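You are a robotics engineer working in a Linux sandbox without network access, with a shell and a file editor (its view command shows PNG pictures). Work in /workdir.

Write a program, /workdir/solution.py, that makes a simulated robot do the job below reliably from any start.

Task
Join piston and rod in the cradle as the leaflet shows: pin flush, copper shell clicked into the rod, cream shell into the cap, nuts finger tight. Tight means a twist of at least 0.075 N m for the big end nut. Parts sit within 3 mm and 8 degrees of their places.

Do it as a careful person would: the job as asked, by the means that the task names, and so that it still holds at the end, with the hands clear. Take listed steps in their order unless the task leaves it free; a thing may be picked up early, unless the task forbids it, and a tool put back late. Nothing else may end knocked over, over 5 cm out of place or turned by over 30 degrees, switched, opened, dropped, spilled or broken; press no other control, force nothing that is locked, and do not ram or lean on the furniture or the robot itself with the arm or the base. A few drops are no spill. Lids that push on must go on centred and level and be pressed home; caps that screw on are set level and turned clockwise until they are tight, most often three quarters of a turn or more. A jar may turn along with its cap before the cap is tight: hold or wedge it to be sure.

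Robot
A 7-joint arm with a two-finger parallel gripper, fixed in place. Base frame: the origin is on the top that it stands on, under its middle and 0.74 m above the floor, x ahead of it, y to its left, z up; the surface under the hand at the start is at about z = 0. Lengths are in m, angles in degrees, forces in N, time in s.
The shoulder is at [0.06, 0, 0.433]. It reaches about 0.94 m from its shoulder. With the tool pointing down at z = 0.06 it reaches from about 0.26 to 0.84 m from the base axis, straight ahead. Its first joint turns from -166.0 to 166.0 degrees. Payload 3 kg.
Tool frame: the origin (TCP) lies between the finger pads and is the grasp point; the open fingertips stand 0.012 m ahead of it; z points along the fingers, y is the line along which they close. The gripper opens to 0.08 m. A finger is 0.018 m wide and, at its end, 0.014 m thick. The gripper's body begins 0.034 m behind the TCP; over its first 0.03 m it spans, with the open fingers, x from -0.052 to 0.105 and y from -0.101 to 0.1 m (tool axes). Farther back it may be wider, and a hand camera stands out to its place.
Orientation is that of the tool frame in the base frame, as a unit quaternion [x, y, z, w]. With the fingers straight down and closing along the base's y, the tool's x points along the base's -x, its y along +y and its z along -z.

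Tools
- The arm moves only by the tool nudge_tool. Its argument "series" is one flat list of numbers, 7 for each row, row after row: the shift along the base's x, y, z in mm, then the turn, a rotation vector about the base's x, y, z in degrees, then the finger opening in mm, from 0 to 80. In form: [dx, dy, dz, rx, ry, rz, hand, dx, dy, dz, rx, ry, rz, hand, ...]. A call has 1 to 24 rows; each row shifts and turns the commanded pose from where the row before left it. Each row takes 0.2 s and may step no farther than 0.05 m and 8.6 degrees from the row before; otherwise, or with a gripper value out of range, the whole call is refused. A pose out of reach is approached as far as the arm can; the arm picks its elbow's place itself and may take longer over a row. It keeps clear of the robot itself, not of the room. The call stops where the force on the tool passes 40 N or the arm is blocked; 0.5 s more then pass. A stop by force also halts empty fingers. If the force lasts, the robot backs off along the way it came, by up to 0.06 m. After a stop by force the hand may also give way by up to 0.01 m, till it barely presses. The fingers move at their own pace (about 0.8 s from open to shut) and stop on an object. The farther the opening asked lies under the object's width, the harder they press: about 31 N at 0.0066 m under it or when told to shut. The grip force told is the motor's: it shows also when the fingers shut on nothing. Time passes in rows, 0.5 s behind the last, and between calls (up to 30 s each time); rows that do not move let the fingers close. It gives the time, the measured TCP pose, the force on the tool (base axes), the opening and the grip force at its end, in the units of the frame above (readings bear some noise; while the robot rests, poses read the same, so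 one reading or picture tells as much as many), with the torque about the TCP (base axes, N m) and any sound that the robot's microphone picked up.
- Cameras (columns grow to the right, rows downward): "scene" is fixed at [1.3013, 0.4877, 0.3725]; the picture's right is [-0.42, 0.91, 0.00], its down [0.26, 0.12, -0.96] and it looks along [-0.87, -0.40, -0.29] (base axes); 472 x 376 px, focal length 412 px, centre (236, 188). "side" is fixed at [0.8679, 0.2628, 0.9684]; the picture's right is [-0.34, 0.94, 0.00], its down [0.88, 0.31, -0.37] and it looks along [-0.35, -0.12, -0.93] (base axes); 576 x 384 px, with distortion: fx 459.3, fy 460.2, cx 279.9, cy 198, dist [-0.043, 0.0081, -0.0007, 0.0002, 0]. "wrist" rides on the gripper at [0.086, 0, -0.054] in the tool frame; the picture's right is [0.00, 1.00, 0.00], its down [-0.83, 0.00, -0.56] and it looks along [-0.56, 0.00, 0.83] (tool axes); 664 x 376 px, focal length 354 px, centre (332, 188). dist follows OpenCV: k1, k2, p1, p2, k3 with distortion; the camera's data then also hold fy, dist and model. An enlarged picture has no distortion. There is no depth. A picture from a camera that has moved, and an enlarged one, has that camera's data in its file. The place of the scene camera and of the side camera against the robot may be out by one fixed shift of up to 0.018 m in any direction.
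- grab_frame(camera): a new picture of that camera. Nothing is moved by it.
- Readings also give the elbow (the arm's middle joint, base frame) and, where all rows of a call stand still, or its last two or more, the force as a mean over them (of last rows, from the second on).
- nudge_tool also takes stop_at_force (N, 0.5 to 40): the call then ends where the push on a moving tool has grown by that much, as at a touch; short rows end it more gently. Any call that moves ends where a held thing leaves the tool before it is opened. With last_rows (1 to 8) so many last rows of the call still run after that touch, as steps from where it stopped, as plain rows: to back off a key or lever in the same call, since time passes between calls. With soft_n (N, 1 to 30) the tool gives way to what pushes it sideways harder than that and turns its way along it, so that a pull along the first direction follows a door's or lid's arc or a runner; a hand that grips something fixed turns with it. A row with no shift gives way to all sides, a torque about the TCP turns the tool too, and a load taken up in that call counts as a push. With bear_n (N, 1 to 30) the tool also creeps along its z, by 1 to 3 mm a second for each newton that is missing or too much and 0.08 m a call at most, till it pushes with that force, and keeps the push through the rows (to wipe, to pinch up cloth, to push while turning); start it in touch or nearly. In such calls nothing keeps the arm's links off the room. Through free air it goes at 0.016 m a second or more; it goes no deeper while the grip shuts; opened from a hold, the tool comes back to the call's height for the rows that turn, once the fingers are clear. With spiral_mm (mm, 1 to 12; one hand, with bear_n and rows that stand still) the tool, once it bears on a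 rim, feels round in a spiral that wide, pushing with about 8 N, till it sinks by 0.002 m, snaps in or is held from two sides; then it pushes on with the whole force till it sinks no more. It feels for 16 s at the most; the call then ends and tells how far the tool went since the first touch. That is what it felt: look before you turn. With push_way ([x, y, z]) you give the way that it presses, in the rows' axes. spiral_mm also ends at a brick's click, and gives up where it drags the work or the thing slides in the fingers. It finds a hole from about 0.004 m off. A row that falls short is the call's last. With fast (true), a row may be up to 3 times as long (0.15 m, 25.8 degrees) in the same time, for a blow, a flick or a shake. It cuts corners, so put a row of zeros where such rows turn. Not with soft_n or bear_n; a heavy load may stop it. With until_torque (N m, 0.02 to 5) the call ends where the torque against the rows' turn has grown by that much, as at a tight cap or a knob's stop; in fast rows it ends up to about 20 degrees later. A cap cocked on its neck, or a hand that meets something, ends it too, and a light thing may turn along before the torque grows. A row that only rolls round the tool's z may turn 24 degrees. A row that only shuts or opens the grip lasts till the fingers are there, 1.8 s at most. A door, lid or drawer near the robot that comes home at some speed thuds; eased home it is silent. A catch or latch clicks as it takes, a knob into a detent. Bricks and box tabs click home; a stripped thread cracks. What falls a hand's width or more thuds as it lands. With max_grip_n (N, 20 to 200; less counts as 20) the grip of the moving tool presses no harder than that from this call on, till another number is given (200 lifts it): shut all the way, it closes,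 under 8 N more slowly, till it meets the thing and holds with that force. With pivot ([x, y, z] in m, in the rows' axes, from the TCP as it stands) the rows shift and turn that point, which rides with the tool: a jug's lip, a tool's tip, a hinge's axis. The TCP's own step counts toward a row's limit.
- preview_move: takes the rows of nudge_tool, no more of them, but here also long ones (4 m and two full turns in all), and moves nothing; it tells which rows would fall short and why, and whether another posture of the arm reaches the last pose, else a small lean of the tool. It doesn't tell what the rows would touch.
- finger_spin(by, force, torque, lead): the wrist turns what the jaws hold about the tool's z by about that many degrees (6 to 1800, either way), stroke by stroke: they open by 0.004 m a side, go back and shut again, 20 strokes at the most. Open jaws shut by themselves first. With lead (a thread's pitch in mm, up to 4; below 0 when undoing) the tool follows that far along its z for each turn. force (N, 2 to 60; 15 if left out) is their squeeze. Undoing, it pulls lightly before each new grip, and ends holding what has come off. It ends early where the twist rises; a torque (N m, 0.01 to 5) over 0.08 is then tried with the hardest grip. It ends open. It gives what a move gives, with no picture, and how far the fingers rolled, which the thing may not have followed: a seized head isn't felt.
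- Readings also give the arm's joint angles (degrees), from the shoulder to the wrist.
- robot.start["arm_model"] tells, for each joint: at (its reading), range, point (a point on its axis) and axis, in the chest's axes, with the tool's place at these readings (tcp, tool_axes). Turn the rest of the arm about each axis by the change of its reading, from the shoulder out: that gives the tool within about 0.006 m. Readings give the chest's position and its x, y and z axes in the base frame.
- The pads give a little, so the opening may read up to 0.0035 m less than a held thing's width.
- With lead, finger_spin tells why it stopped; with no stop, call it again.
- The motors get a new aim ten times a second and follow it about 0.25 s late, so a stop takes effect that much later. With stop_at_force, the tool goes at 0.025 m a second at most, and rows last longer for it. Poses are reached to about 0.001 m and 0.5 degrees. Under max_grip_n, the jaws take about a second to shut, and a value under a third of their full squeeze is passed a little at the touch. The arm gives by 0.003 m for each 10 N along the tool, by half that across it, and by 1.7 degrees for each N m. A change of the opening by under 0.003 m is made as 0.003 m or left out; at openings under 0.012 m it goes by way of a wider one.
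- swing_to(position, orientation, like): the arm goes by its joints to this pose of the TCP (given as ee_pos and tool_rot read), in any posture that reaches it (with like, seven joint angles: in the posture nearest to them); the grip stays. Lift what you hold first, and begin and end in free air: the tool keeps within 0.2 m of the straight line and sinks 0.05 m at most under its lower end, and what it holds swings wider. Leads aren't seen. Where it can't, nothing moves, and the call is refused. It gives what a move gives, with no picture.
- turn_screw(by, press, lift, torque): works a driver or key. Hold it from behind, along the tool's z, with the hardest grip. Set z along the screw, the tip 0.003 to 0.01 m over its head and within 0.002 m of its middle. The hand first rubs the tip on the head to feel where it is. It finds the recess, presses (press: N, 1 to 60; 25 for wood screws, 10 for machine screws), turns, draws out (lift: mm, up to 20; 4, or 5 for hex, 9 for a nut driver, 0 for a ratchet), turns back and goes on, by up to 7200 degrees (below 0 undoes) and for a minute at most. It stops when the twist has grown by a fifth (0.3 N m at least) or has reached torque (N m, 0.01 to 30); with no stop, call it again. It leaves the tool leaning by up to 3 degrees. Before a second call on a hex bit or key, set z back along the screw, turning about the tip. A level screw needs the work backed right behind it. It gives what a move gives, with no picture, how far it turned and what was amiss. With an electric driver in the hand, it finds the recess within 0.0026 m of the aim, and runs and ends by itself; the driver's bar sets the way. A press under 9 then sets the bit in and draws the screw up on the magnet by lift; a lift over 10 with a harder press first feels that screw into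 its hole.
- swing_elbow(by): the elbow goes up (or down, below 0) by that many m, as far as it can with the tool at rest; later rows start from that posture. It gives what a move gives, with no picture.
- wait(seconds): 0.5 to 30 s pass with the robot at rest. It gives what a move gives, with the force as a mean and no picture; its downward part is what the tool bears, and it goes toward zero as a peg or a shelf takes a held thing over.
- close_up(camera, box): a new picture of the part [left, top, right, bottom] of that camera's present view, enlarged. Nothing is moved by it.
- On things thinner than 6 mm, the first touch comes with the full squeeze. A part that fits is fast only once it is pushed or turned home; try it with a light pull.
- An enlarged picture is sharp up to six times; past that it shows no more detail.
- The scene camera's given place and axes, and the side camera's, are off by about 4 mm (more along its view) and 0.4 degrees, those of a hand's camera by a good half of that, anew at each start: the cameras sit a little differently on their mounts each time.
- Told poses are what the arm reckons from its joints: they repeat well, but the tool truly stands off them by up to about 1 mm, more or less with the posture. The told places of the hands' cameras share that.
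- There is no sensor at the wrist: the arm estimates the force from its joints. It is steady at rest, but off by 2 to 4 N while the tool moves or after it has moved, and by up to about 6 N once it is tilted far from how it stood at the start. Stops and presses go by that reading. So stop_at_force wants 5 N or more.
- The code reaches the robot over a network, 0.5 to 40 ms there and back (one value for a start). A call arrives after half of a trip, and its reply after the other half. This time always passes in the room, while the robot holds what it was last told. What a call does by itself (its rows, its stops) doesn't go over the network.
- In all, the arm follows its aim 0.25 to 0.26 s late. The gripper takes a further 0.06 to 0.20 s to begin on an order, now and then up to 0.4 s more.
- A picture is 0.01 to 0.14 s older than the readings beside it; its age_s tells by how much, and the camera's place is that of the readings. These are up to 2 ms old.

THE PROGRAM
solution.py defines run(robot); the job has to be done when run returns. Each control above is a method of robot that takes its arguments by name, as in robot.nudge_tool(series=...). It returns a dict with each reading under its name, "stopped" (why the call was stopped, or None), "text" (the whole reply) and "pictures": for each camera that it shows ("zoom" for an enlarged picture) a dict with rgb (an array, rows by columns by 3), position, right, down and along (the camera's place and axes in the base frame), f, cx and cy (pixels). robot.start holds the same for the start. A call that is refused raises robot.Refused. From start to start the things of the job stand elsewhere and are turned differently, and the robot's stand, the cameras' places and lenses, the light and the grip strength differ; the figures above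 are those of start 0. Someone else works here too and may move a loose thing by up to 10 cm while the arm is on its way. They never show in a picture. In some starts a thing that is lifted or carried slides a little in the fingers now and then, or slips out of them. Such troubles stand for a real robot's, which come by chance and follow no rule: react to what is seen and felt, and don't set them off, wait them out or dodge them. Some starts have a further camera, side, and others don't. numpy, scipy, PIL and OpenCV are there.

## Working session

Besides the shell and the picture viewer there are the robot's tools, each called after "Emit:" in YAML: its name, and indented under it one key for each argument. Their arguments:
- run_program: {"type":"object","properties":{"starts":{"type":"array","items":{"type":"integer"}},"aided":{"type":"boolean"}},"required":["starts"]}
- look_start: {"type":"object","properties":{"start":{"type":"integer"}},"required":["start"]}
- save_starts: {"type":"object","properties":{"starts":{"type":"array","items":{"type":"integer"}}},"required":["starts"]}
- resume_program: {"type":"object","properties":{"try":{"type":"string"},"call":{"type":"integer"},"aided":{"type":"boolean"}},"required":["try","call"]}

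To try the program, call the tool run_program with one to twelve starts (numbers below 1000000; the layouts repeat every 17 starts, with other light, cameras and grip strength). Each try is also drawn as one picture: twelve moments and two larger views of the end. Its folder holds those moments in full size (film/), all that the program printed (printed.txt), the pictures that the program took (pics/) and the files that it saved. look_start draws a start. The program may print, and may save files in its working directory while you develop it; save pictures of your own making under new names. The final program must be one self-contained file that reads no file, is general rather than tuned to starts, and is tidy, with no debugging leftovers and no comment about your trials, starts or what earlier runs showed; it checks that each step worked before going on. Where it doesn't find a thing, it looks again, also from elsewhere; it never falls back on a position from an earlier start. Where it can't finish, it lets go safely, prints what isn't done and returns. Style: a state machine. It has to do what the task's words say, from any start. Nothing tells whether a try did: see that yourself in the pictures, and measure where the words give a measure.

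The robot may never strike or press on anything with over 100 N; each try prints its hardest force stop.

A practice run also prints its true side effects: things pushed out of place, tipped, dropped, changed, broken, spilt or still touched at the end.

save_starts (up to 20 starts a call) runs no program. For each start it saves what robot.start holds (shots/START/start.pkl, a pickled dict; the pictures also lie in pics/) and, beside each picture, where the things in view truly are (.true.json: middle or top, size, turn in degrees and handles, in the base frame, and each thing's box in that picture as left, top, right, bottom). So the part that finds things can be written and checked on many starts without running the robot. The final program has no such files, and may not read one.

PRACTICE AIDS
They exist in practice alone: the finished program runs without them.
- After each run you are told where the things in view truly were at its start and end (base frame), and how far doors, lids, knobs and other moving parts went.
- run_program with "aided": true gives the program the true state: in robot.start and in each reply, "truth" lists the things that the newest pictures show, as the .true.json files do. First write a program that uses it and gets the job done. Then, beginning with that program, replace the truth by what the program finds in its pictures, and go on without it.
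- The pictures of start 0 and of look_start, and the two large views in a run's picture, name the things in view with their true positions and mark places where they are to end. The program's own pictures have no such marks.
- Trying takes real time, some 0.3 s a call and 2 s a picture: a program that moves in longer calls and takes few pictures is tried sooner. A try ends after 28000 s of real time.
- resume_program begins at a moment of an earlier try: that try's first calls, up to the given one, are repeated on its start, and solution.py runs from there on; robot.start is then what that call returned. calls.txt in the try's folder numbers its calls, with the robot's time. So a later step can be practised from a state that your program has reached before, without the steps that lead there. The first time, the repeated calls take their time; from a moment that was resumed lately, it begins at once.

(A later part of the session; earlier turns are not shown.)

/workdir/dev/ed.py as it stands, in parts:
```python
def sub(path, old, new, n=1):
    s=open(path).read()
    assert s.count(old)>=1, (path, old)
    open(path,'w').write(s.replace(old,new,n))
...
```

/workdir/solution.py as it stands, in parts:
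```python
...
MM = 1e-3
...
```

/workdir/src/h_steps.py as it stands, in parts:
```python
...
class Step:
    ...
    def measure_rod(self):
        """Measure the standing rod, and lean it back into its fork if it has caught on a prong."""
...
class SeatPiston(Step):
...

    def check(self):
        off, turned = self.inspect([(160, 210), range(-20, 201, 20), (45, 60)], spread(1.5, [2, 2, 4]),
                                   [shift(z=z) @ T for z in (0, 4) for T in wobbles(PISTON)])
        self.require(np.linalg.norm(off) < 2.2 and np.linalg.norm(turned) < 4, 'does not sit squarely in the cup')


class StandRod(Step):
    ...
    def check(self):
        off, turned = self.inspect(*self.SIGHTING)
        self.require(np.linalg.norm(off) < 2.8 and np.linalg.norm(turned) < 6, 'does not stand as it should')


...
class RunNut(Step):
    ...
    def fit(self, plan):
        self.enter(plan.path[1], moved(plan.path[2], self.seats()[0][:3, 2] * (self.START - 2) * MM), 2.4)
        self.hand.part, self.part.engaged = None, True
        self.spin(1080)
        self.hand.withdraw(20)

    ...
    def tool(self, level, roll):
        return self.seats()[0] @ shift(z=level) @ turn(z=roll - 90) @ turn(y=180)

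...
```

```bash
cd /workdir/runs; ls 055_start12 | head -80 | tr '\n' ' '; grep -n -E "probe|push nut|push .* nut|Setback|spin|nut at|stud|#[0-9]+ " 055_start12/log.txt | tail -60 | cut -c1-260
```

```text
calls.txt film film.png log.txt ov_0056.jpg ov_0061.jpg ov_0063.jpg ov_0067.jpg ov_0069.jpg ov_0072.jpg ov_0076.jpg ov_0080.jpg ov_0083.jpg ov_0087.jpg ov_0090.jpg ov_0094.jpg ov_0096.jpg ov_0100.jpg ov_0103.jpg ov_0106.jpg ov_0108.jpg ov_0112.jpg ov_0117.jpg ov_0122.jpg ov_0129.jpg ov_0145.jpg ov_0147.jpg ov_0155.jpg ov_0158.jpg ov_0160.jpg ov_0162.jpg ov_0164.jpg ov_0167.jpg ov_0171.jpg ov_0190.jpg ov_0193.jpg ov_0198.jpg ov_0203.jpg ov_0212.jpg ov_0215.jpg ov_0217.jpg ov_0220.jpg ov_0222.jpg ov_0225.jpg ov_0230.jpg ov_0247.jpg ov_0249.jpg ov_0266.jpg ov_0270.jpg ov_0272.jpg ov_0275.jpg ov_0277.jpg ov_0280.jpg ov_0285.jpg ov_0306.jpg ov_0308.jpg ov_0319.jpg ov_0322.jpg ov_0324.jpg ov_0328.jpg ov_0336.jpg ov_0374.jpg ov_0376.jpg ov_0378.jpg ov_0382.jpg ov_0384.jpg ov_0386.jpg ov_0389.jpg ov_0403.jpg ov_0406.jpg ov_0424.jpg ov_0428.jpg ov_0430.jpg ov_0432.jpg ov_0435.jpg ov_0438.jpg ov_0440.jpg ov_0443.jpg ov_0449.jpg ov_0478.jpg 60: #196 nudge_tool [ -0.    0.  -27.5  -0.   -0.    0. ] g0 {'stop_at_force': 6} [418.3 281.5 156.9] F [0.5, -1.6, -6.9] T [-0.63, 0.2, 0.01] o26.0/39.5  stopped in row 3: FORCE's line, as far along as the tool got 
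63: #201 nudge_tool [ -0.    0.  -27.5  -0.   -0.    0. ] g0 {'stop_at_force': 6} [419.2 281.3 157.1] F [0.5, -2.1, -4.9] T [-0.47, 0.01, -0.39] o26.0/39.2  stopped in row 4: FORCE's line, as far along as the tool got 
95: #314 nudge_tool [  1.51  -1.56 -17.87   0.     0.     0.  ] g0 {'stop_at_force': 5} [405.1 289.1 170.5] F [0.4, 0.8, 1.4] T [-0.26, -0.05, 0.19] o0.0/30.8  stopped in row 8: FORCE's line, as far along as the tool got ['heard: snap']
102:Setback: the cap is not where it seemed to be.
130: #414 nudge_tool [  0.   0. -18.   0.   0.   0.] g0 {'stop_at_force': 5} [512.9 101.   26.2] F [-0.8, -0.3, 1.0] T [-0.15, -0.01, 0.05] o0.0/30.1  stopped in row 8: FORCE's line, as far along as the tool got 
131: #420 nudge_tool [-0.65 -0.03 -2.    0.    0.    0.  ] g0  [513.  100.6  25.1] F [-2.9, 0.0, 26.5] T [-0.12, -0.16, 0.04] o0.0/29.9   ['heard: snap']
146: #481 nudge_tool [ 0.   0.  -8.3  0.   0.   0. ] g0 {'stop_at_force': 5} [514.  431.1  28.2] F [-0.5, -1.5, 0.2] T [-0.04, -0.02, 0.28] o74.8/39.4  stopped in row 4: FORCE's line, as far along as the tool got 
171:push first nut 0.49 0.1
185:  stud 611 0.85 from cap [-0.26 -0.03  0.  ]
186:  stud moved [-0.07  0.25  0.04] hold [-1.11  0.18 13.96] roll -120
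187: #613 nudge_tool [  1.39  -1.45 -16.38   0.     0.     0.  ] g0 {'stop_at_force': 6} [379.7 312.6 219.5] F [0.8, 0.9, 0.7] T [-0.45, 0.04, 0.3] o12.0/38.8  stopped in row 7: FORCE's line, as far along as the tool got 
188:push first nut 1.66 0.3
190:probe first nut 0 0 1.66 [-0.04 -0.45  7.59] True
192:  stud 615 0.77 from cap [ 0.45 -0.69  0.  ]
193:  stud moved [ 0.69 -0.04  0.08] hold [-1.15  0.04 14.11] roll -120
194: #617 nudge_tool [  1.39  -1.45 -16.38   0.     0.     0.  ] g0 {'stop_at_force': 6} [379.7 314.9 219.7] F [0.3, -1.2, 0.7] T [-0.12, 0.11, 0.3] o12.0/39.0  stopped in row 7: FORCE's line, as far along as the tool got 
195:push first nut 1.96 0.2
197:probe first nut 1.2 0 1.96 [0.69 0.78 7.73] True
199:  stud 619 0.83 from cap [-0.05 -0.35  0.  ]
200:  stud moved [-0.76  0.02  0.05] hold [-0.46  0.05 15.01] roll -120
201: #621 nudge_tool [  1.39  -1.45 -16.38   0.     0.     0.  ] g0 {'stop_at_force': 6} [378.1 314.2 220.8] F [0.9, 0.0, 0.1] T [-0.11, 0.01, 0.06] o12.0/39.6  stopped in row 7: FORCE's line, as far along as the tool got 
202:push first nut 2.05 0.2
204:probe first nut -1.2 0 2.05 [-0.77  0.15  7.99] True
206:  stud 623 0.87 from cap [ 0.36 -0.26  0.01]
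207:  stud moved [0.54 0.02 0.04] hold [-0.45  0.05 15.72] roll -120
208: #625 nudge_tool [  1.39  -1.45 -16.38   0.     0.     0.  ] g0 {'stop_at_force': 6} [379.5 315.4 221.1] F [0.6, 0.6, -0.5] T [-0.31, 0.07, 0.08] o12.0/39.0  stopped in row 7: FORCE's line, as far along as the tool got 
209:push first nut 1.76 0.3
211:probe first nut 0 -1.2 1.76 [ 0.35 -0.42  7.54] True
213:  stud 627 0.82 from cap [ 0.18 -0.21  0.01]
214:  stud moved [-0.44 -0.26 -0.  ] hold [-0.67 -0.04 16.12] roll -120
215: #629 nudge_tool [  1.39  -1.45 -16.38   0.     0.     0.  ] g0 {'stop_at_force': 6} [378.7 315.9 220.8] F [1.0, 0.1, 1.4] T [-0.22, 0.02, 0.14] o12.0/38.4  stopped in row 7: FORCE's line, as far along as the tool got 
216:push first nut 1.27 0.2
218:probe first nut 0 1.2 1.27 [0.38 0.49 6.98] True
220:  stud 632 0.79 from cap [0.12 0.02 0.01]
221:  stud moved [0.35 0.08 0.01] hold [-0.66 -0.05 16.7 ] roll -120
222: #634 nudge_tool [  1.39  -1.45 -16.38   0.     0.    -0.  ] g0 {'stop_at_force': 6} [378.7 316.2 221. ] F [0.8, 1.7, 0.9] T [-0.47, 0.17, 0.06] o12.0/38.6  stopped in row 7: FORCE's line, as far along as the tool got 
223:push first nut 0.88 0.1
225: #635 finger_spin  {'by': 1080.0, 'force': 20, 'lead': 1.25, 'torque': 0.15} [378.2 316.4 223.8] F [0.5, 0.2, 0.7] T [-0.34, -0.04, 0.05] o0.0/30.3  the grip shut on nothing ['fingers rolled: 337.0', 'strokes: 6', 'stopped: the grip shut on nothing']
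226:spin 1080 [ 0.59  2.   26.31] 129 -13
228:Setback: the first nut is not on its stud.
243:Setback: the first nut is nowhere to be seen.
245:Setback: the first nut is not on its stud.
254:Setback: the first nut is nowhere to be seen.
256:Setback: the first nut is not on its stud.
272:Setback: the first nut is nowhere to be seen.
```

```bash
cd /workdir/runs; for s in 1026 1027; do echo == $s; grep -n -E "probe|Setback|spin|stud|#[0-9]+ " 055_start$s/log.txt | tail -42 | head -30 | cut -c1-260; done
```

```text
== 1026
42: #126 nudge_tool [  0.   -0.  -12.2   0.    0.    0. ] g0 {'stop_at_force': 6} [415.4 278.4  78. ] F [-0.8, -3.2, -0.1] T [0.06, -0.1, -0.09] o54.0/37.5  stopped in row 5: FORCE's line, as far along as the tool got 
68: #203 swing_to   [565.  440.8 113.6] F [-1.2, -1.6, -0.3] T [0.09, 0.01, 0.15] o0.0/29.2 [67, 51, -22, 103, 76, 12, -62] the held thing left the tool; the commanded pose is now the measured one ['stopped: the held thing left the tool; the commanded pose is 
69:Setback: the pin has slipped out of the fingers.
89: #237 swing_to   [605.1 447.2  66.3] F [-0.1, -0.8, 1.8] T [-0.09, -0.02, 0.23] o1.5/0.1 [40, 59, 0, 82, 1, 38, -15] the held thing left the tool; the commanded pose is now the measured one ['stopped: the held thing left the tool; the commanded pose is now 
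90:Setback: the pin has slipped out of the fingers.
117: #330 nudge_tool [-23.49 -23.68  -0.09   0.     0.     0.  ] g0 {'stop_at_force': 6} [442.  310.   73.7] F [1.8, 1.9, 1.1] T [-0.23, -0.12, 0.16] o0.0/29.6  stopped in row 14: FORCE's line, as far along as the tool got 
130: #372 swing_to   [412.  375.3 247.7] F [-3.4, -1.5, 1.9] T [-0.04, -0.22, 0.13] o0.0/29.1 [43, 12, 4, 134, -10, 35, -76] the held thing left the tool; the commanded pose is now the measured one ['heard: thud', 'stopped: the held thing left the tool; the co
131:Setback: the copper shell has slipped out of the fingers.
156: #420 nudge_tool [ 0.   0.  -8.3  0.   0.   0. ] g0 {'stop_at_force': 5} [577.7 313.   31.6] F [-1.5, -1.3, 3.7] T [-0.21, -0.3, -0.03] o41.8/37.3  stopped in row 4: FORCE's line, as far along as the tool got 
191: #518 nudge_tool [  1.67  -1.62 -17.85   0.     0.     0.  ] g0 {'stop_at_force': 5} [404.  288.8 170.5] F [-1.9, 0.2, 0.9] T [-0.27, -0.13, 0.11] o0.0/29.4  stopped in row 8: FORCE's line, as far along as the tool got ['heard: snap']
228: #690 nudge_tool [  0.   0. -18.   0.   0.   0.] g0 {'stop_at_force': 5} [285.2 198.3  38.3] F [-1.0, -1.8, 1.7] T [0.06, -0.06, 0.11] o0.0/29.1  stopped in row 7: FORCE's line, as far along as the tool got 
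229: #695 nudge_tool [ 0.03 -0.16 -2.    0.    0.    0.  ] g0  [284.9 197.8  36.5] F [-1.3, 2.2, 25.4] T [-0.11, -0.05, 0.13] o0.0/29.2   ['heard: snap']
269:  stud 864 0.83 from cap [-0.28  0.54  0.01]
270:  stud moved [ 0.27  0.25 -0.02] hold [-1.34 -0.29 14.04] roll -120
273:probe first nut 0 0 1.27 [0.5  0.04 7.16] False
275:  stud 868 0.89 from cap [-0.29 -0.1   0.01]
276:  stud moved [0.26 0.18 0.04] hold [-1.61 -0.29 14.16] roll -120
277: #870 nudge_tool [  1.43  -1.55 -16.37   0.     0.     0.  ] g0 {'stop_at_force': 6} [379.7 314.9 219. ] F [-0.5, -0.4, 1.7] T [0.0, -0.05, 0.07] o12.0/38.3  stopped in row 7: FORCE's line, as far along as the tool got 
280:probe first nut 1.2 0 1.32 [1.08 0.4  7.25] True
282:  stud 872 0.86 from cap [-0.15 -0.41  0.  ]
283:  stud moved [-0.2  -0.2   0.03] hold [-1.27 -0.41 14.51] roll -120
284: #874 nudge_tool [  1.43  -1.55 -16.37   0.     0.     0.  ] g0 {'stop_at_force': 6} [378.6 313.9 219.3] F [-0.6, -0.2, 1.5] T [-0.2, 0.02, 0.09] o12.0/37.9  stopped in row 7: FORCE's line, as far along as the tool got 
287:probe first nut -1.2 0 1.39 [-0.45 -0.08  7.17] True
289:  stud 876 0.91 from cap [-0.07  0.04  0.01]
290:  stud moved [ 0.77 -0.41 -0.05] hold [-1.37 -0.25 14.88] roll -120
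291: #878 nudge_tool [  1.43  -1.55 -16.37   0.     0.     0.  ] g0 {'stop_at_force': 6} [380.2 314.3 220.1] F [-1.5, -0.9, 1.8] T [0.08, -0.03, 0.22] o12.0/38.3  stopped in row 7: FORCE's line, as far along as the tool got 
294:probe first nut 0 -1.2 1.59 [-0.17 -0.76  7.52] True
296:  stud 880 0.08 from cap [0.63 0.1  0.  ]
297:Setback: the stud of the first nut is not where it was.
298: #881 swing_to   [361.7 333.3 235.9] F [1.8, -1.2, 0.6] T [0.07, 0.24, 0.04] o12.0/37.7 [44, 6, 6, 144, -20, 36, -38]  ['heard: thud']
== 1027
42: #133 nudge_tool [  0.    0.  -12.2   0.    0.    0. ] g0 {'stop_at_force': 6} [415.5 277.8  81.9] F [0.3, -0.4, -1.5] T [0.35, 0.13, -0.02] o54.0/27.8  stopped in row 5: FORCE's line, as far along as the tool got 
44: #134 nudge_tool [ 0.    0.   -5.97  0.    0.    0.  ] g0 {'stop_at_force': 9} [415.5 277.8  81.9] F [-0.5, -1.0, 0.8] T [0.34, 0.11, -0.03] o54.0/28.1  stopped in row 3: FORCE's line, as far along as the tool got 
58: #182 nudge_tool [  0.    0.  -27.5  -0.   -0.   -0. ] g0 {'stop_at_force': 6} [412.6 273.2 155.8] F [0.2, 1.6, -5.0] T [0.12, -0.28, -0.38] o26.0/28.0  stopped in row 4: FORCE's line, as far along as the tool got 
61: #186 nudge_tool [  0.    0.  -27.5  -0.   -0.   -0. ] g0 {'stop_at_force': 6} [412.2 272.9 155.8] F [-0.5, 0.8, -4.7] T [0.1, -0.31, -0.24] o26.0/28.2  stopped in row 4: FORCE's line, as far along as the tool got 
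64: #190 nudge_tool [  0.    0.  -27.5  -0.   -0.   -0. ] g0 {'stop_at_force': 6} [412.5 273.5 155.9] F [1.3, 1.4, -5.0] T [0.21, -0.24, -0.07] o26.0/28.0  stopped in row 4: FORCE's line, as far along as the tool got 
67: #194 nudge_tool [  0.    0.  -27.5  -0.   -0.   -0. ] g0 {'stop_at_force': 6} [412.3 272.9 155.5] F [0.9, 1.2, -3.6] T [0.25, -0.3, -0.22] o26.0/28.1  stopped in row 4: FORCE's line, as far along as the tool got 
84: #253 nudge_tool [-23.3  -22.53  -0.07   0.     0.     0.  ] g0 {'stop_at_force': 6} [443.7 308.6  73.3] F [1.0, 2.8, 0.8] T [0.19, -0.05, 0.23] o0.0/22.4  stopped in row 13: FORCE's line, as far along as the tool got 
116: #341 nudge_tool [  1.53  -1.47 -17.87   0.     0.     0.  ] g0 {'stop_at_force': 5} [405.8 287.8 170.3] F [1.0, -0.1, 1.8] T [0.15, 0.08, 0.11] o0.0/21.4  stopped in row 9: FORCE's line, as far along as the tool got ['heard: snap']
135: #421 nudge_tool [  0.   0. -18.   0.   0.   0.] g0 {'stop_at_force': 5} [497.6 182.4  38.2] F [0.5, -1.4, 0.6] T [0.36, -0.18, 0.05] o0.0/21.9  stopped in row 8: FORCE's line, as far along as the tool got 
136: #425 nudge_tool [-0.18 -0.18 -2.    0.    0.    0.  ] g0  [497.5 182.3  36.7] F [-3.0, -1.1, 20.3] T [0.31, -0.06, 0.04] o0.0/21.9   ['heard: snap']
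151: #478 nudge_tool [ -0.16   0.25 -32.21   0.02   0.38   0.01] g0  [513.9 433.2  39.1] F [0.1, 0.5, 2.9] T [0.25, 0.09, -0.06] o55.6/28.2  stopped in row 2: the held thing left the tool; the commanded pose is now the measured one 
152:Setback: the cap has slipped out of the fingers.
187:  stud 619 0.74 from cap [-0.08 -0.06  0.  ]
188:  stud moved [0.53 0.58 0.08] hold [-0.25 -0.17 14.38] roll -120
189: #621 nudge_tool [  1.35  -1.47 -16.38   0.     0.     0.  ] g0 {'stop_at_force': 6} [380.5 313.6 219.7] F [1.9, -0.2, 2.1] T [0.22, 0.38, -0.04] o12.2/28.2  stopped in row 7: FORCE's line, as far along as the tool got 
192:probe first nut 0 0 1.31 [ 0.22 -0.15  7.28] True
194:  stud 623 0.81 from cap [-0.25 -0.03  0.  ]
195:  stud moved [-0.76  0.05  0.01] hold [-0.19 -0.16 14.72] roll -120
198:probe first nut 1.2 0 1.06 [1.72 0.08 6.92] False
200:  stud 627 0.78 from cap [0.31 0.05 0.  ]
201:  stud moved [-0.01 -0.16 -0.02] hold [-0.22 -0.11 15.12] roll -120
204:probe first nut -1.2 0 1.35 [-0.35  0.08  7.04] False
206:  stud 632 0.78 from cap [ 0.34 -0.39  0.  ]
207:  stud moved [0.94 0.24 0.08] hold [-0.75 -0.2  15.03] roll -120
210:probe first nut 0 -1.2 1.67 [ 0.08 -0.21  7.34] False
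212:  stud 638 0.09 from cap [-0.85 -0.35 -0.01]
213:Setback: the stud of the first nut is not where it was.
220:Setback: the rod is not where it was left.
225:Setback: the rod is not where it was left.
230:Setback: the rod is not where it was left.
```

```bash
cd /workdir/runs/055_start12; sed -n 224,275p log.txt | cut -c1-220; ls ov_06* | tr '\n' ' '; cat /workdir/src/b_models.py | sed -n 1,89p
```

```text
  landed [ 0.1  -0.05 -0.87] world [-0.15  0.16  0.85]
 #635 finger_spin  {'by': 1080.0, 'force': 20, 'lead': 1.25, 'torque': 0.15} [378.2 316.4 223.8] F [0.5, 0.2, 0.7] T [-0.34, -0.04, 0.05] o0.0/30.3  the grip shut on nothing ['fingers rolled: 337.0', 'strokes: 6', 'stopp
spin 1080 [ 0.59  2.   26.31] 129 -13
  track first nut [640] 0.26/-29 moved [-0.3   0.97 -1.58] [-173.49  -47.58    0.11] sway [0.03 0.02 0.  ]
Setback: the first nut is not on its stud.
  cradle fit 645 0.92/228 [0.2  0.06]
  cradle fit 645 0.92/228 [0.2  0.06]
== saved 645 t 937.6 real 1131 cpu 181
  measure failed the first nut is not where it seemed to be 679 [ 68.96 -67.5   26.41]
  measure failed the first nut is not where it seemed to be 683 [-69.85 -67.17  26.28]
  measure failed the first nut is not where it seemed to be 688 [224.83   8.84  19.74]
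  track first nut [726, 728] 0.37/12 moved [ 1.   -1.22 -0.56] [-3.41 -1.65  6.53] sway [-0.08  0.06  0.05]
  track first nut [726, 728] 0.37/11 moved [-0.02 -0.05  0.03] [ 1.47  0.83 -0.5 ] sway [-0.02 -0.01 -0.  ]
  measure failed the first nut is not where it seemed to be 728 [223.75   9.07  20.14]
  measure failed the first nut is not where it seemed to be 776 [-313.     55.12    7.15]
  track first nut [778, 783] 0.42/34 moved [-0.24 -0.53 -0.04] [-0.17 -0.12 -3.64] sway [0.08 0.09 0.01]
  track first nut [778, 783] 0.41/28 moved [-0.27 -0.67 -0.02] [ 0.02  0.11 -7.08] sway [0.08 0.08 0.  ]
  measure failed the first nut is not where it seemed to be 783 [-312.37  -12.53    7.43]
  measure failed the first nut is not where it seemed to be 823 [221.9   -1.54  21.71]
Setback: the first nut is nowhere to be seen.
  track first nut [827] 0.27/-21 moved [ 0.55 -1.73 -1.56] [ 0.15  0.14 41.79] sway [ 0.03  0.02 -0.  ]
Setback: the first nut is not on its stud.
  cradle fit 832 0.96/247 [0.73 0.07]
  cradle fit 832 0.96/247 [0.74 0.07]
== saved 832 t 1147.3 real 1379 cpu 262
  measure failed the first nut is not where it seemed to be 866 [ 69.03 -67.64  25.85]
  measure failed the first nut is not where it seemed to be 870 [-70.2  -67.78  26.07]
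  track first nut [907, 909] 0.57/115 moved [0.11 0.29 0.01] [-0.07 -1.    0.14] sway [-0.22  0.25  0.02]
  track first nut [907, 909] 0.51/90 moved [ 0.3   0.38 -0.02] [-0.39 -1.18  6.94] sway [-0.09  0.13  0.  ]
  measure failed the first nut is not where it seemed to be 909 [235.42   9.12  19.57]
Setback: the first nut is nowhere to be seen.
  track first nut [993] 0.28/-19 moved [-1.08 -1.62 -1.76] [-0.32 -0.62 35.54] sway [0.01 0.02 0.  ]
Setback: the first nut is not on its stud.
  cradle fit 998 0.94/241 [0.28 0.05]
  cradle fit 998 0.94/241 [0.28 0.05]
== saved 998 t 1317.8 real 1580 cpu 329
  measure failed the first nut is not where it seemed to be 1032 [ 68.88 -67.48  26.19]
  measure failed the first nut is not where it seemed to be 1036 [-69.41 -67.71  25.42]
  measure failed the first nut is not where it seemed to be 1041 [227.53   8.96  18.45]
  track first nut [1043, 1046] 0.00/0 moved [ 0.  0. -0.] [0. 0. 0.] sway [0. 0. 0.]
  track first nut [1043, 1046] 0.00/0 moved [ 0.  0. -0.] [0. 0. 0.] sway [0. 0. 0.]
  measure failed the first nut is not where it seemed to be 1046 [-31.7  -24.55  32.53]
  track first nut [1085, 1087] 0.55/110 moved [ 0.28  0.52 -0.  ] [-0.21  0.48 -0.01] sway [-0.12  0.1   0.  ]
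  track first nut [1085, 1087] 0.55/107 moved [ 0.12  0.63 -0.02] [0.07 0.27 0.07] sway [-0.14  0.1  -0.  ]
  measure failed the first nut is not where it seemed to be 1087 [227.71   8.86  20.49]
  track first nut [1170, 1174] 0.36/3 moved [-0.73 -0.09  1.25] [-1.42 -3.92  2.63] sway [ 0.   -0.03 -0.01]
  track first nut [1170, 1174] 0.43/39 moved [ 1.66 -2.18 -0.04] [1.31 4.83 8.74] sway [0.06 0.02 0.  ]
  measure failed the first nut is not where it seemed to be 1174 [-69.13 -72.34  30.44]
Setback: the first nut is nowhere to be seen.
Not fitted: first nut, second nut.
ov_0609.jpg ov_0611.jpg ov_0611s.jpg ov_0615.jpg ov_0615s.jpg ov_0619.jpg ov_0619s.jpg ov_0623.jpg ov_0623s.jpg ov_0627.jpg ov_0627s.jpg ov_0632.jpg ov_0632s.jpg ov_0640.jpg ov_0645.jpg 

# ------------------------------------------------------------------------------------ models
# The cradle's frame has its origin on the table under the cup, x along the board and y toward
# the post. A part's frame has x along its bore and z upward, as the part sits in the cradle.

BORE = turn(*[120 / np.sqrt(3)] * 3)            # lays a solid of revolution along x
BOARD_TOP, PLATE_TOP, CUP_FLOOR, TABLE_FRONT = 12.0, 24.0, 45.8, -235.0
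PIN_HEIGHT, ROD_LENGTH, STUD_Y, STUD_TOP = 25.6, 104.8, 29.5, 134.2
CAP_HEIGHT, CAP_BACK, NUT_HEIGHT, PITCH, PIN_LENGTH = 19.6, 29.3, 13.4, 1.25, 54.0
ROD_LEAN = 7.0
PISTON_SEAT = shift(z=CUP_FLOOR)
ROD_SEAT = shift(z=CUP_FLOOR + PIN_HEIGHT) @ turn(x=-ROD_LEAN)
ROD_BOSS = shift(y=-36.5, z=96) @ turn(z=90)    # where a push along x leans the rod into its fork

CRADLE = Shape([
    loft([[(x, y, z) for x, y in rounded_square(half, 7)] for half, z in [(80, 12), (80, 23.2), (79, 24.2)]]),
    block(-55, 55, -75, -60.8, 24.2, 24.3),
    lathe([(37.8, 45), (37.8, 53.9), (32.9, 53.9), (32, 52), (32, CUP_FLOOR)]),
    block(-11.8, 11.8, 56, 73.6, 24.2, 160.3),
    put(ROD_SEAT, block(-16.9, 16.9, 37.3, 48.3, 83.3, 99)),
    *[put(ROD_SEAT, prism([(s * 10.5, 37.3), (s * 10.5, 31), (s * 12.5, 28.6), (s * 15, 28.6), (s * 16.9, 31),
                           (s * 16.9, 37.3)], 83.3, 99)) for s in (1, -1)]])
PISTON = Shape([
    lathe([(30.8, 0.5), (30.8, 11.6)]),
    *twice(arc(27.9, 31, 11.6, 47.1, 46, 134, 11),
           put(shift(z=PIN_HEIGHT) @ BORE, tube(8.2, 12.45, 11.3, 26.3)),
           block(18, 20.9, 11, 22, 11.6, 35.6), block(18, 20.9, -22, -11, 11.6, 35.6))])
ROD = Shape([
    put(BORE, tube(8.7, 12.3, -9.85, 9.85)),
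    put(BORE, prism([(-8.5, 9), (8.5, 9), (14.45, 81), (-14.45, 81)], -6.5, 6.5)),
    put(shift(z=ROD_LENGTH) @ BORE, arc(21.65, 27.6, -10, 10, 180, 360)),
    *twice(block(-10, 10, 21.8, 36.5, 87.3, ROD_LENGTH),
           put(shift(y=STUD_Y), lathe([(3.7, ROD_LENGTH), (3.7, STUD_TOP - 1), (2.7, STUD_TOP)], n=16)))])
PIN = Shape([put(BORE, tube(4.3, 7.9, -26.8, 26.8))])
PIN_HOLE = Shape([put(BORE, lathe([(4.3, 26.7), (4.3, 26.8)]))])       # tells a flush pin from an empty bore
SHELL = Shape([put(BORE, arc(19.5, 21.5, -9.82, 9.82, 180, 360))])
CAP_SECTIONS = [(37.4, 0, CAP_HEIGHT), (21.65, 0, CAP_HEIGHT), (21.2, 4.4, CAP_HEIGHT), (19.4, 9.6, CAP_HEIGHT),
                (17.2, 13.1, 21.6), (14.7, 15.9, 23.4), (11.95, 18.05, 24.9), (11.9, 18.1, 29.3), (8.1, 20.1, 29.3),
                (4.1, 21.3, 29.3)]              # y, and the lowest and highest z there
CAP = Shape([
    loft([[(-10, y, low), (10, y, low), (10, y, high), (-10, y, high)]
          for y, low, high in [*CAP_SECTIONS, (0, 21.65, 29.3), *np.array(CAP_SECTIONS[::-1]) * [-1, 1, 1]]]),
    *twice(loft([[(4.6 * np.cos(a), max(STUD_Y + 4.6 * np.sin(a), inner), z) for a in np.arange(16) * np.pi / 8]
                 for inner, z in [(27.6, 0), (0, CAP_HEIGHT)]]))],
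    Boxes([[-10, 10, -y, y, 0, z] for y, z in [(37.4, CAP_HEIGHT), (18, 23.5), (12, CAP_BACK)]]))
NUT = Shape([lathe([(7.5, -5.7), (7.5, 5.7)], n=6), tube(4.3, 6.3, -NUT_HEIGHT / 2, NUT_HEIGHT / 2, 24)])
STUD = Shape([lathe([(3.7, 10), (3.7, 27.6), (3.15, 29.1), (2.9, 29.35), (2.5, 29.4)])])      # from the cap's foot up
SHEET = Shape([put(turn(x=54), block(-216, 216, 0, 327, -1, 0))],       # the leaflet, from the middle of its foot
              Boxes([[-230, 230, 0, 335, -150, 0]]).at(shift(y=-7) @ turn(x=54)))

# The furniture of the job in the cradle's frame. Until it is measured, the leaflet may stand anywhere behind the board.
LEVEL = Boxes([[-1000, 1000, -1000, 1000, -100, 0]])
TABLE = Boxes([[-600, 600, TABLE_FRONT, 420, -100, 0]])
BOARD = Boxes([[-310, 310, -170, 130, 0, BOARD_TOP]])
RAILS = Boxes([[-310, -296, -160, 120, 12, 25], [296, 310, -160, 120, 12, 25]])
CHOCKS = Boxes([[215, 245, -4, 3, 12, 17], [215, 245, 17, 24, 12, 17]])
FIXTURE = (Boxes([[-80, 80, -80, 80, 12, 24.5], [-12, 12, 56, 74, 24, 161]])
           + sum((Boxes([[-38, 38, -16, 16, 24, 54]]).at(turn(z=a)) for a in (0, 45, 90, 135)), Boxes())
           + Boxes([[-17, 17, 37.3, 49, 83, 100], [-17, -10.5, 28, 38, 83, 100],
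                    [10.5, 17, 28, 38, 83, 100]]).at(ROD_SEAT))
BOLTS = Boxes([[x - 7, x + 7, y - 7, y + 7, 24, 30] for x in (-69, 69) for y in (-69, 69)])
LABEL = Boxes([[-55, 55, -75, -61, 24, 27]])
BOARD_EDGES = Boxes([[-310, 310, -170, -169, 0, 14], [-310, 310, 129, 130, 0, 14]])
CLUTTER = Boxes([[-500, 500, -250, 150, 0, 90]])       # where parts that are not yet found may stand
LEAFLET = Boxes([[-330, 330, 0, 330, -150, 0]]).at(shift(y=152) @ turn(x=54))

# The robot's stand and column in the base frame, and the hand in the tool's frame.
STAND = Boxes([[-210, 152, -132, 217, 68, 102], [-80, 130, -70, 70, 100, 520], [-200, -120, 150, 230, 100, 1200]])
HAND = Boxes([[-21, 21, -103, 103, -65, -34], [-32, 32, -104, 104, -112, -65], [-54, -30, -17, 17, -83, -42],
              [72, 108, -20, 20, -86, -48], [28, 80, -10, 10, -104, -74]])
WRIST = sum((Boxes([[-47, 47, -33, 33, -290, -110]]).at(turn(z=a)) for a in (0, 90)),
            Boxes([[-42, 42, -95, 108, -152, -110]]))
MOUNT = shift(85.7, 0, -54.8) @ turn(y=-34.24) @ turn(z=90)


def fingers(opening):
    """The boxes of both fingers at an opening in mm."""
    parts = [(6.3, 14.2, 8, 11.9), (8.1, 14.2, 8, 10.6), (8.9, 14.2, -5.5, 8.9), (10.5, 19, -14, -5.5),
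             (10.5, 25, -34, -14)]
    finger = Boxes([[-half, half, opening / 2, opening / 2 + thick, z0, z1] for half, thick, z0, z1 in parts])
    return finger + finger.at(turn(z=180))


def fingertips(opening):
    """The shape of both fingertips, which tells where the camera sits on its mount."""
    side = [(8.8, -5.5), (8.8, 8.6), (7.9, 10.5), (6, 11.8), (-6, 11.8), (-7.9, 10.5), (-8.8, 8.6), (-8.8, -5.5)]
    return Shape(twice(*[loft([[(x, opening / 2 + y, z) for x, z in side] for y in ends])
                         for ends in [(0, 9.3), (9.3, 14.2)]]))
```

View /workdir/runs/055_start12/ov_0640.jpg

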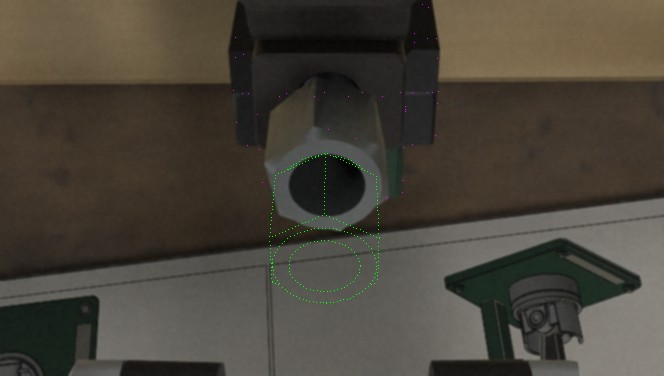

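```bash
cd /workdir/dev && python - <<'E'
from ed import sub
p='/workdir/src/h_steps.py'
sub(p, """    def check(self):
        paths = [[self.tool(level, roll) for level in (45, 25)] for roll in (0, 180)]
""", """    def check(self):
        self.measure_rod()
        paths = [[self.tool(level, roll) for level in (45, 25)] for roll in (0, 180)]
""")
sub(p, "(self.START - 2) * MM), 2.4)", "(self.START - 2) * MM), 2.5)")
E
cd /workdir && ./build.sh && awk 'length>120' solution.py; cd dev && time python fake.py 12 2>&1 | tail -8; cd ..; md5sum solution.py; wc -l solution.py
```

```text
12 OK 62s swings 323 | Sea:pis c5.2 | Sta:rod c4.5 | Ins:pin c3.8 | Cli:cop c3.8 | Cli:cre c1.7 | Lay:cap c5.5 | Fit:cap c1.2 | Lay:fir c4.1 | Run:fir c2.0 | Lay:sec c5.7 | Run:sec c2.1
122e859c05acd1eca9168c9bbbbfcb81  solution.py
2355 solution.py
real	1m2.906s
user	1m2.609s
sys	0m0.267s
```

Emit:
run_program:
  starts: [1028,1029,1030,1031,1032,1033,1034,1035]

```text
start 1028: the program ran to its end; ended at 1573 s after 899 calls; force stops 0; side effects: none; picture: runs/056_start1028/film.png
truly, at the start (base frame, m): slipper piston middle [0.262, 0.134, 0.036], turned 45.0 degrees; forged rod middle [0.344, 0.068, 0.022], turned -51.0 degrees; bright piston pin middle [0.569, 0.449, 0.02], turned -44.0 degrees; big end cap middle [0.54, 0.143, 0.021], turned 66.0 degrees; copper rod shell middle [0.76, 0.427, 0.011], turned 96.0 degrees; cream cap shell middle [0.59, 0.301, 0.023], turned 152.0 degrees; big end nut middle [0.501, 0.343, 0.019], turned -121.0 degrees; big end nut middle [0.36, 0.369, 0.019], turned 117.0 degrees
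truly, at the end (base frame, m): slipper piston middle [0.414, 0.279, 0.069], turned 45.0 degrees; forged rod middle [0.408, 0.284, 0.132], turned -136.0 degrees; bright piston pin middle [0.414, 0.279, 0.071], turned 135.0 degrees; big end cap middle [0.403, 0.29, 0.19], turned -136.0 degrees; copper rod shell middle [0.405, 0.287, 0.164], turned -136.0 degrees; cream cap shell middle [0.403, 0.29, 0.186], turned -137.0 degrees; big end nut middle [0.382, 0.312, 0.198], turned 179.0 degrees; big end nut middle [0.422, 0.27, 0.205], turned -64.0 degrees; piston cradle middle [0.414, 0.279, 0.089], turned 45.0 degrees
Setback: the cream shell is not where it seemed to be.
Piston and rod are joined.

start 1029: the program ran to its end; ended at 1701 s after 1044 calls; force stops 0; side effects: none; picture: runs/056_start1029/film.png
truly, at the start (base frame, m): slipper piston middle [0.505, 0.039, 0.032], turned -63.0 degrees; forged rod middle [0.344, -0.002, 0.022], turned -72.0 degrees; bright piston pin middle [0.569, 0.379, 0.02], turned -43.0 degrees; big end cap middle [0.568, 0.129, 0.027], turned 79.0 degrees; copper rod shell middle [0.636, 0.167, 0.012], turned 38.0 degrees; cream cap shell middle [0.506, 0.303, 0.023], turned -33.0 degrees; big end nut middle [0.539, 0.188, 0.019], turned -108.0 degrees; big end nut middle [0.454, 0.325, 0.019], turned 96.0 degrees; piston cradle middle [0.414, 0.209, 0.089], turned 45.0 degrees; piston job board middle [0.428, 0.195, 0.012], turned 45.0 degrees; piston leaflet middle [0.272, 0.49, 0.133], turned 30.0 degrees
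truly, at the end (base frame, m): slipper piston middle [0.414, 0.208, 0.069], turned 44.0 degrees; forged rod middle [0.408, 0.214, 0.132], turned -136.0 degrees; bright piston pin middle [0.414, 0.208, 0.071], turned -46.0 degrees; big end cap middle [0.403, 0.22, 0.19], turned -136.0 degrees; copper rod shell middle [0.405, 0.217, 0.164], turned 44.0 degrees; cream cap shell middle [0.403, 0.219, 0.186], turned 44.0 degrees; big end nut middle [0.422, 0.199, 0.205], turned 178.0 degrees; big end nut middle [0.382, 0.241, 0.197], turned 119.0 degrees; piston cradle middle [0.414, 0.209, 0.089], turned 45.0 degrees
Setback: the copper shell has slipped out of the fingers.
Setback: the copper shell has slipped out of the fingers.
Setback: the copper shell has slipped out of the fingers.
Setback: the cream shell has slipped out of the fingers.
Piston and rod are joined.

start 1030: the program ran to its end; ended at 1107 s after 37 calls; force stops 0; side effects: none; picture: runs/056_start1030/film.png
truly, at the start (base frame, m): slipper piston middle [0.12, 0.276, 0.036], turned 45.0 degrees; forged rod middle [0.202, 0.21, 0.022], turned -53.0 degrees; bright piston pin middle [0.428, 0.591, 0.02], turned -42.0 degrees; big end cap middle [0.339, 0.564, 0.027], turned 133.0 degrees; copper rod shell middle [0.606, 0.479, 0.011], turned 68.0 degrees; cream cap shell middle [0.42, 0.489, 0.023], turned -61.0 degrees; big end nut middle [0.444, 0.45, 0.019], turned 73.0 degrees; big end nut middle [0.393, 0.337, 0.019], turned 157.0 degrees; piston leaflet middle [0.016, 0.598, 0.133], turned 33.0 degrees; piston cradle middle [0.272, 0.421, 0.089], turned 45.0 degrees
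truly, at the end (base frame, m): slipper piston middle [0.12, 0.276, 0.036], turned 45.0 degrees; forged rod middle [0.202, 0.21, 0.022], turned -53.0 degrees; bright piston pin middle [0.428, 0.591, 0.02], turned -42.0 degrees; big end cap middle [0.339, 0.564, 0.027], turned 133.0 degrees; copper rod shell middle [0.606, 0.479, 0.011], turned 68.0 degrees; cream cap shell middle [0.42, 0.489, 0.023], turned -61.0 degrees; big end nut middle [0.444, 0.45, 0.019], turned 73.0 degrees; big end nut middle [0.393, 0.337, 0.019], turned 157.0 degrees; piston leaflet middle [0.016, 0.598, 0.133], turned 33.0 degrees
Setback: the cradle is nowhere to be seen.
Setback: the cradle is nowhere to be seen.
Setback: the cradle is nowhere to be seen.
Setback: the cradle is nowhere to be seen.
Setback: the cradle is nowhere to be seen.
Setback: the cradle is nowhere to be seen.
Setback: the cradle is nowhere to be seen.
Setback: the cradle is nowhere to be seen.
Setback: the cradle is nowhere to be seen.
Setback: the cradle is nowhere to be seen.
Setback: the cradle is nowhere to be seen.
Setback: the cradle is nowhere to be seen.
Setback: the cradle is nowhere to be seen.
Setback: the cradle is nowhere to be seen.
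Setback: the cradle is nowhere to be seen.
Setback: the cradle is nowhere to be seen.
Setback: the cradle is nowhere to be seen.
Setback: the cradle is nowhere to be seen.
Setback: the cradle is nowhere to be seen.
Setback: the cradle is nowhere to be seen.
Setback: the cradle is nowhere to be seen.
Setback: the cradle is nowhere to be seen.
Setback: the cradle is nowhere to be seen.
Setback: the cradle is nowhere to be seen.
Setback: the cradle is nowhere to be seen.
Setback: the cradle is nowhere to be seen.
Setback: the cradle is nowhere to be seen.
Setback: the cradle is nowhere to be seen.
Setback: the cradle is nowhere to be seen.
Setback: the cradle is nowhere to be seen.
Setback: the cradle is nowhere to be seen.
Setback: the cradle is nowhere to be seen.
Setback: the cradle is nowhere to be seen.
Setback: the cradle is nowhere to be seen.
Setback: the cradle is nowhere to be seen.
Setback: the cradle is nowhere to be seen.
Setback: the cradle is nowhere to be seen.
Not fitted: piston, rod, pin, copper shell, cream shell, cap, first nut, second nut.

start 1031: the program ran to its end; ended at 1219 s after 679 calls; force stops 0; side effects: none; picture: runs/056_start1031/film.png
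truly, at the start (base frame, m): slipper piston middle [0.23, -0.14, 0.036], turned 0.0 degrees; forged rod middle [0.241, -0.245, 0.022], turned -98.0 degrees; bright piston pin middle [0.67, -0.135, 0.02], turned -87.0 degrees; big end cap middle [0.581, -0.101, 0.027], turned -57.0 degrees; copper rod shell middle [0.598, -0.176, 0.023], turned 74.0 degrees; cream cap shell middle [0.622, -0.354, 0.011], turned 136.0 degrees; big end nut middle [0.507, -0.283, 0.019], turned 94.0 degrees; big end nut middle [0.453, -0.336, 0.007], turned 57.0 degrees; piston cradle middle [0.44, -0.145, 0.089], turned 0.0 degrees; piston job board middle [0.44, -0.165, 0.012], turned 0.0 degrees
truly, at the end (base frame, m): slipper piston middle [0.44, -0.146, 0.069], turned -1.0 degrees; forged rod middle [0.439, -0.138, 0.132], turned -1.0 degrees; bright piston pin middle [0.439, -0.146, 0.071], turned -91.0 degrees; big end cap middle [0.44, -0.13, 0.19], turned -1.0 degrees; copper rod shell middle [0.44, -0.134, 0.164], turned 179.0 degrees; cream cap shell middle [0.44, -0.13, 0.186], turned 177.0 degrees; big end nut middle [0.439, -0.158, 0.205], turned 72.0 degrees; big end nut middle [0.44, -0.1, 0.198], turned 14.0 degrees; piston cradle middle [0.44, -0.145, 0.089], turned 0.0 degrees
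Piston and rod are joined.

start 1032: the program ran to its end; ended at 1322 s after 730 calls; force stops 0; side effects: none; picture: runs/056_start1032/film.png
truly, at the start (base frame, m): slipper piston middle [0.303, 0.178, 0.036], turned -63.0 degrees; forged rod middle [0.344, 0.068, 0.022], turned -52.0 degrees; bright piston pin middle [0.569, 0.449, 0.02], turned -41.0 degrees; big end cap middle [0.501, 0.072, 0.015], turned -44.0 degrees; copper rod shell middle [0.486, 0.148, 0.023], turned -59.0 degrees; cream cap shell middle [0.599, 0.231, 0.023], turned 44.0 degrees; big end nut middle [0.738, 0.458, 0.007], turned 135.0 degrees; big end nut middle [0.615, 0.551, 0.007], turned 171.0 degrees; piston leaflet middle [0.212, 0.501, 0.133], turned 53.0 degrees; piston cradle middle [0.414, 0.279, 0.089], turned 45.0 degrees; piston job board middle [0.428, 0.265, 0.012], turned 45.0 degrees
truly, at the end (base frame, m): slipper piston middle [0.414, 0.279, 0.069], turned 44.0 degrees; forged rod middle [0.408, 0.284, 0.132], turned -136.0 degrees; bright piston pin middle [0.414, 0.279, 0.071], turned 134.0 degrees; big end cap middle [0.403, 0.29, 0.19], turned 44.0 degrees; copper rod shell middle [0.405, 0.287, 0.164], turned -136.0 degrees; cream cap shell middle [0.403, 0.29, 0.186], turned 45.0 degrees; big end nut middle [0.382, 0.312, 0.198], turned -119.0 degrees; big end nut middle [0.422, 0.27, 0.205], turned -122.0 degrees; piston cradle middle [0.414, 0.279, 0.089], turned 45.0 degrees
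Piston and rod are joined.

start 1033: the program ran to its end; ended at 1893 s after 1165 calls; force stops 1, the hardest at 40 N; side effects: none; picture: runs/056_start1033/film.png
truly, at the start (base frame, m): slipper piston middle [0.34, 0.23, 0.036], turned 90.0 degrees; forged rod middle [0.445, 0.241, 0.022], turned -12.0 degrees; bright piston pin middle [0.335, 0.67, 0.02], turned 3.0 degrees; big end cap middle [0.508, 0.571, 0.027], turned 15.0 degrees; copper rod shell middle [0.36, 0.33, 0.023], turned -92.0 degrees; cream cap shell middle [0.391, 0.575, 0.023], turned -4.0 degrees; big end nut middle [0.466, 0.361, 0.019], turned -14.0 degrees; big end nut middle [0.534, 0.47, 0.007], turned 176.0 degrees; piston cradle middle [0.345, 0.44, 0.089], turned 90.0 degrees; piston job board middle [0.365, 0.44, 0.012], turned 90.0 degrees; piston leaflet middle [0.087, 0.458, 0.133], turned 89.0 degrees
truly, at the end (base frame, m): slipper piston middle [0.346, 0.44, 0.069], turned 90.0 degrees; forged rod middle [0.338, 0.44, 0.132], turned 90.0 degrees; bright piston pin middle [0.346, 0.441, 0.071], turned 0.0 degrees; big end cap middle [0.33, 0.44, 0.19], turned 91.0 degrees; copper rod shell middle [0.334, 0.44, 0.164], turned -91.0 degrees; cream cap shell middle [0.33, 0.44, 0.186], turned 91.0 degrees; big end nut middle [0.299, 0.44, 0.197], turned -76.0 degrees; big end nut middle [0.358, 0.44, 0.205], turned -137.0 degrees; piston cradle middle [0.345, 0.44, 0.089], turned 90.0 degrees
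Setback: the cream shell has slipped out of the fingers.
Setback: the cream shell has slipped out of the fingers.
Setback: the cream shell is not where it seemed to be.
Piston and rod are joined.

start 1034: the program ran to its end; ended at 1336 s after 766 calls; force stops 0; side effects: none; picture: runs/056_start1034/film.png
truly, at the start (base frame, m): slipper piston middle [0.277, 0.24, 0.036], turned 45.0 degrees; forged rod middle [0.309, 0.104, 0.022], turned -52.0 degrees; bright piston pin middle [0.534, 0.484, 0.02], turned -42.0 degrees; big end cap middle [0.686, 0.506, 0.015], turned -167.0 degrees; copper rod shell middle [0.457, 0.124, 0.011], turned 102.0 degrees; cream cap shell middle [0.41, 0.175, 0.023], turned -178.0 degrees; big end nut middle [0.538, 0.21, 0.007], turned 69.0 degrees; big end nut middle [0.616, 0.265, 0.007], turned -103.0 degrees; piston cradle middle [0.378, 0.315, 0.089], turned 45.0 degrees; piston job board middle [0.392, 0.301, 0.012], turned 45.0 degrees; piston leaflet middle [0.198, 0.583, 0.133], turned 36.0 degrees
truly, at the end (base frame, m): slipper piston middle [0.379, 0.314, 0.069], turned 44.0 degrees; forged rod middle [0.373, 0.319, 0.132], turned -136.0 degrees; bright piston pin middle [0.379, 0.314, 0.071], turned 134.0 degrees; big end cap middle [0.367, 0.325, 0.19], turned -136.0 degrees; copper rod shell middle [0.37, 0.323, 0.164], turned 44.0 degrees; cream cap shell middle [0.367, 0.324, 0.186], turned -136.0 degrees; big end nut middle [0.387, 0.305, 0.205], turned -62.0 degrees; big end nut middle [0.347, 0.347, 0.198], turned -120.0 degrees; piston cradle middle [0.378, 0.315, 0.089], turned 45.0 degrees
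Piston and rod are joined.

start 1035: the program ran to its end; ended at 1298 s after 729 calls; force stops 0; side effects: none; picture: runs/056_start1035/film.png
truly, at the start (base frame, m): slipper piston middle [0.362, 0.239, 0.036], turned -12.0 degrees; forged rod middle [0.203, 0.139, 0.022], turned -65.0 degrees; bright piston pin middle [0.428, 0.52, 0.02], turned -42.0 degrees; big end cap middle [0.358, 0.45, 0.027], turned 128.0 degrees; copper rod shell middle [0.605, 0.513, 0.011], turned -11.0 degrees; cream cap shell middle [0.445, 0.303, 0.023], turned 27.0 degrees; big end nut middle [0.634, 0.424, 0.007], turned 142.0 degrees; big end nut middle [0.345, 0.499, 0.019], turned 46.0 degrees; piston cradle middle [0.272, 0.35, 0.089], turned 45.0 degrees; piston job board middle [0.286, 0.336, 0.012], turned 45.0 degrees; piston leaflet middle [0.07, 0.553, 0.133], turned 50.0 degrees
truly, at the end (base frame, m): slipper piston middle [0.273, 0.35, 0.069], turned -135.0 degrees; forged rod middle [0.267, 0.355, 0.132], turned -136.0 degrees; bright piston pin middle [0.272, 0.349, 0.071], turned 135.0 degrees; big end cap middle [0.261, 0.361, 0.19], turned -136.0 degrees; copper rod shell middle [0.264, 0.358, 0.164], turned 43.0 degrees; cream cap shell middle [0.262, 0.36, 0.186], turned -137.0 degrees; big end nut middle [0.281, 0.34, 0.205], turned 117.0 degrees; big end nut middle [0.24, 0.382, 0.198], turned 0.0 degrees; piston cradle middle [0.272, 0.35, 0.089], turned 45.0 degrees
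Piston and rod are joined.
```

```bash
cd /workdir; md5sum solution.py; cp solution.py dev/final_056.py; ls runs/056_start1030 runs/056_start1030/pics | head -20; head -8 runs/056_start1030/calls.txt | cut -c1-300; tail -3 runs/056_start1030/calls.txt | cut -c1-300; grep -n -i -E "passed 40|40 N|force" runs/056_start1033/calls.txt | grep -v stop_at_force | head -5 | cut -c1-400
```

```text
122e859c05acd1eca9168c9bbbbfcb81  solution.py
runs/056_start1030:
calls.txt
film
film.png
pics
printed.txt
solution.py

runs/056_start1030/pics:
000_scene.json
000_scene.png
000_side.json
000_side.png
000_wrist.json
000_wrist.png
1 1.3 s nudge_tool
2 32.0 s nudge_tool
3 62.7 s nudge_tool
4 93.4 s nudge_tool
5 124.2 s nudge_tool
6 154.8 s nudge_tool
7 185.6 s nudge_tool
8 216.2 s nudge_tool
35 1045.2 s nudge_tool
36 1075.9 s nudge_tool
37 1106.6 s nudge_tool
```

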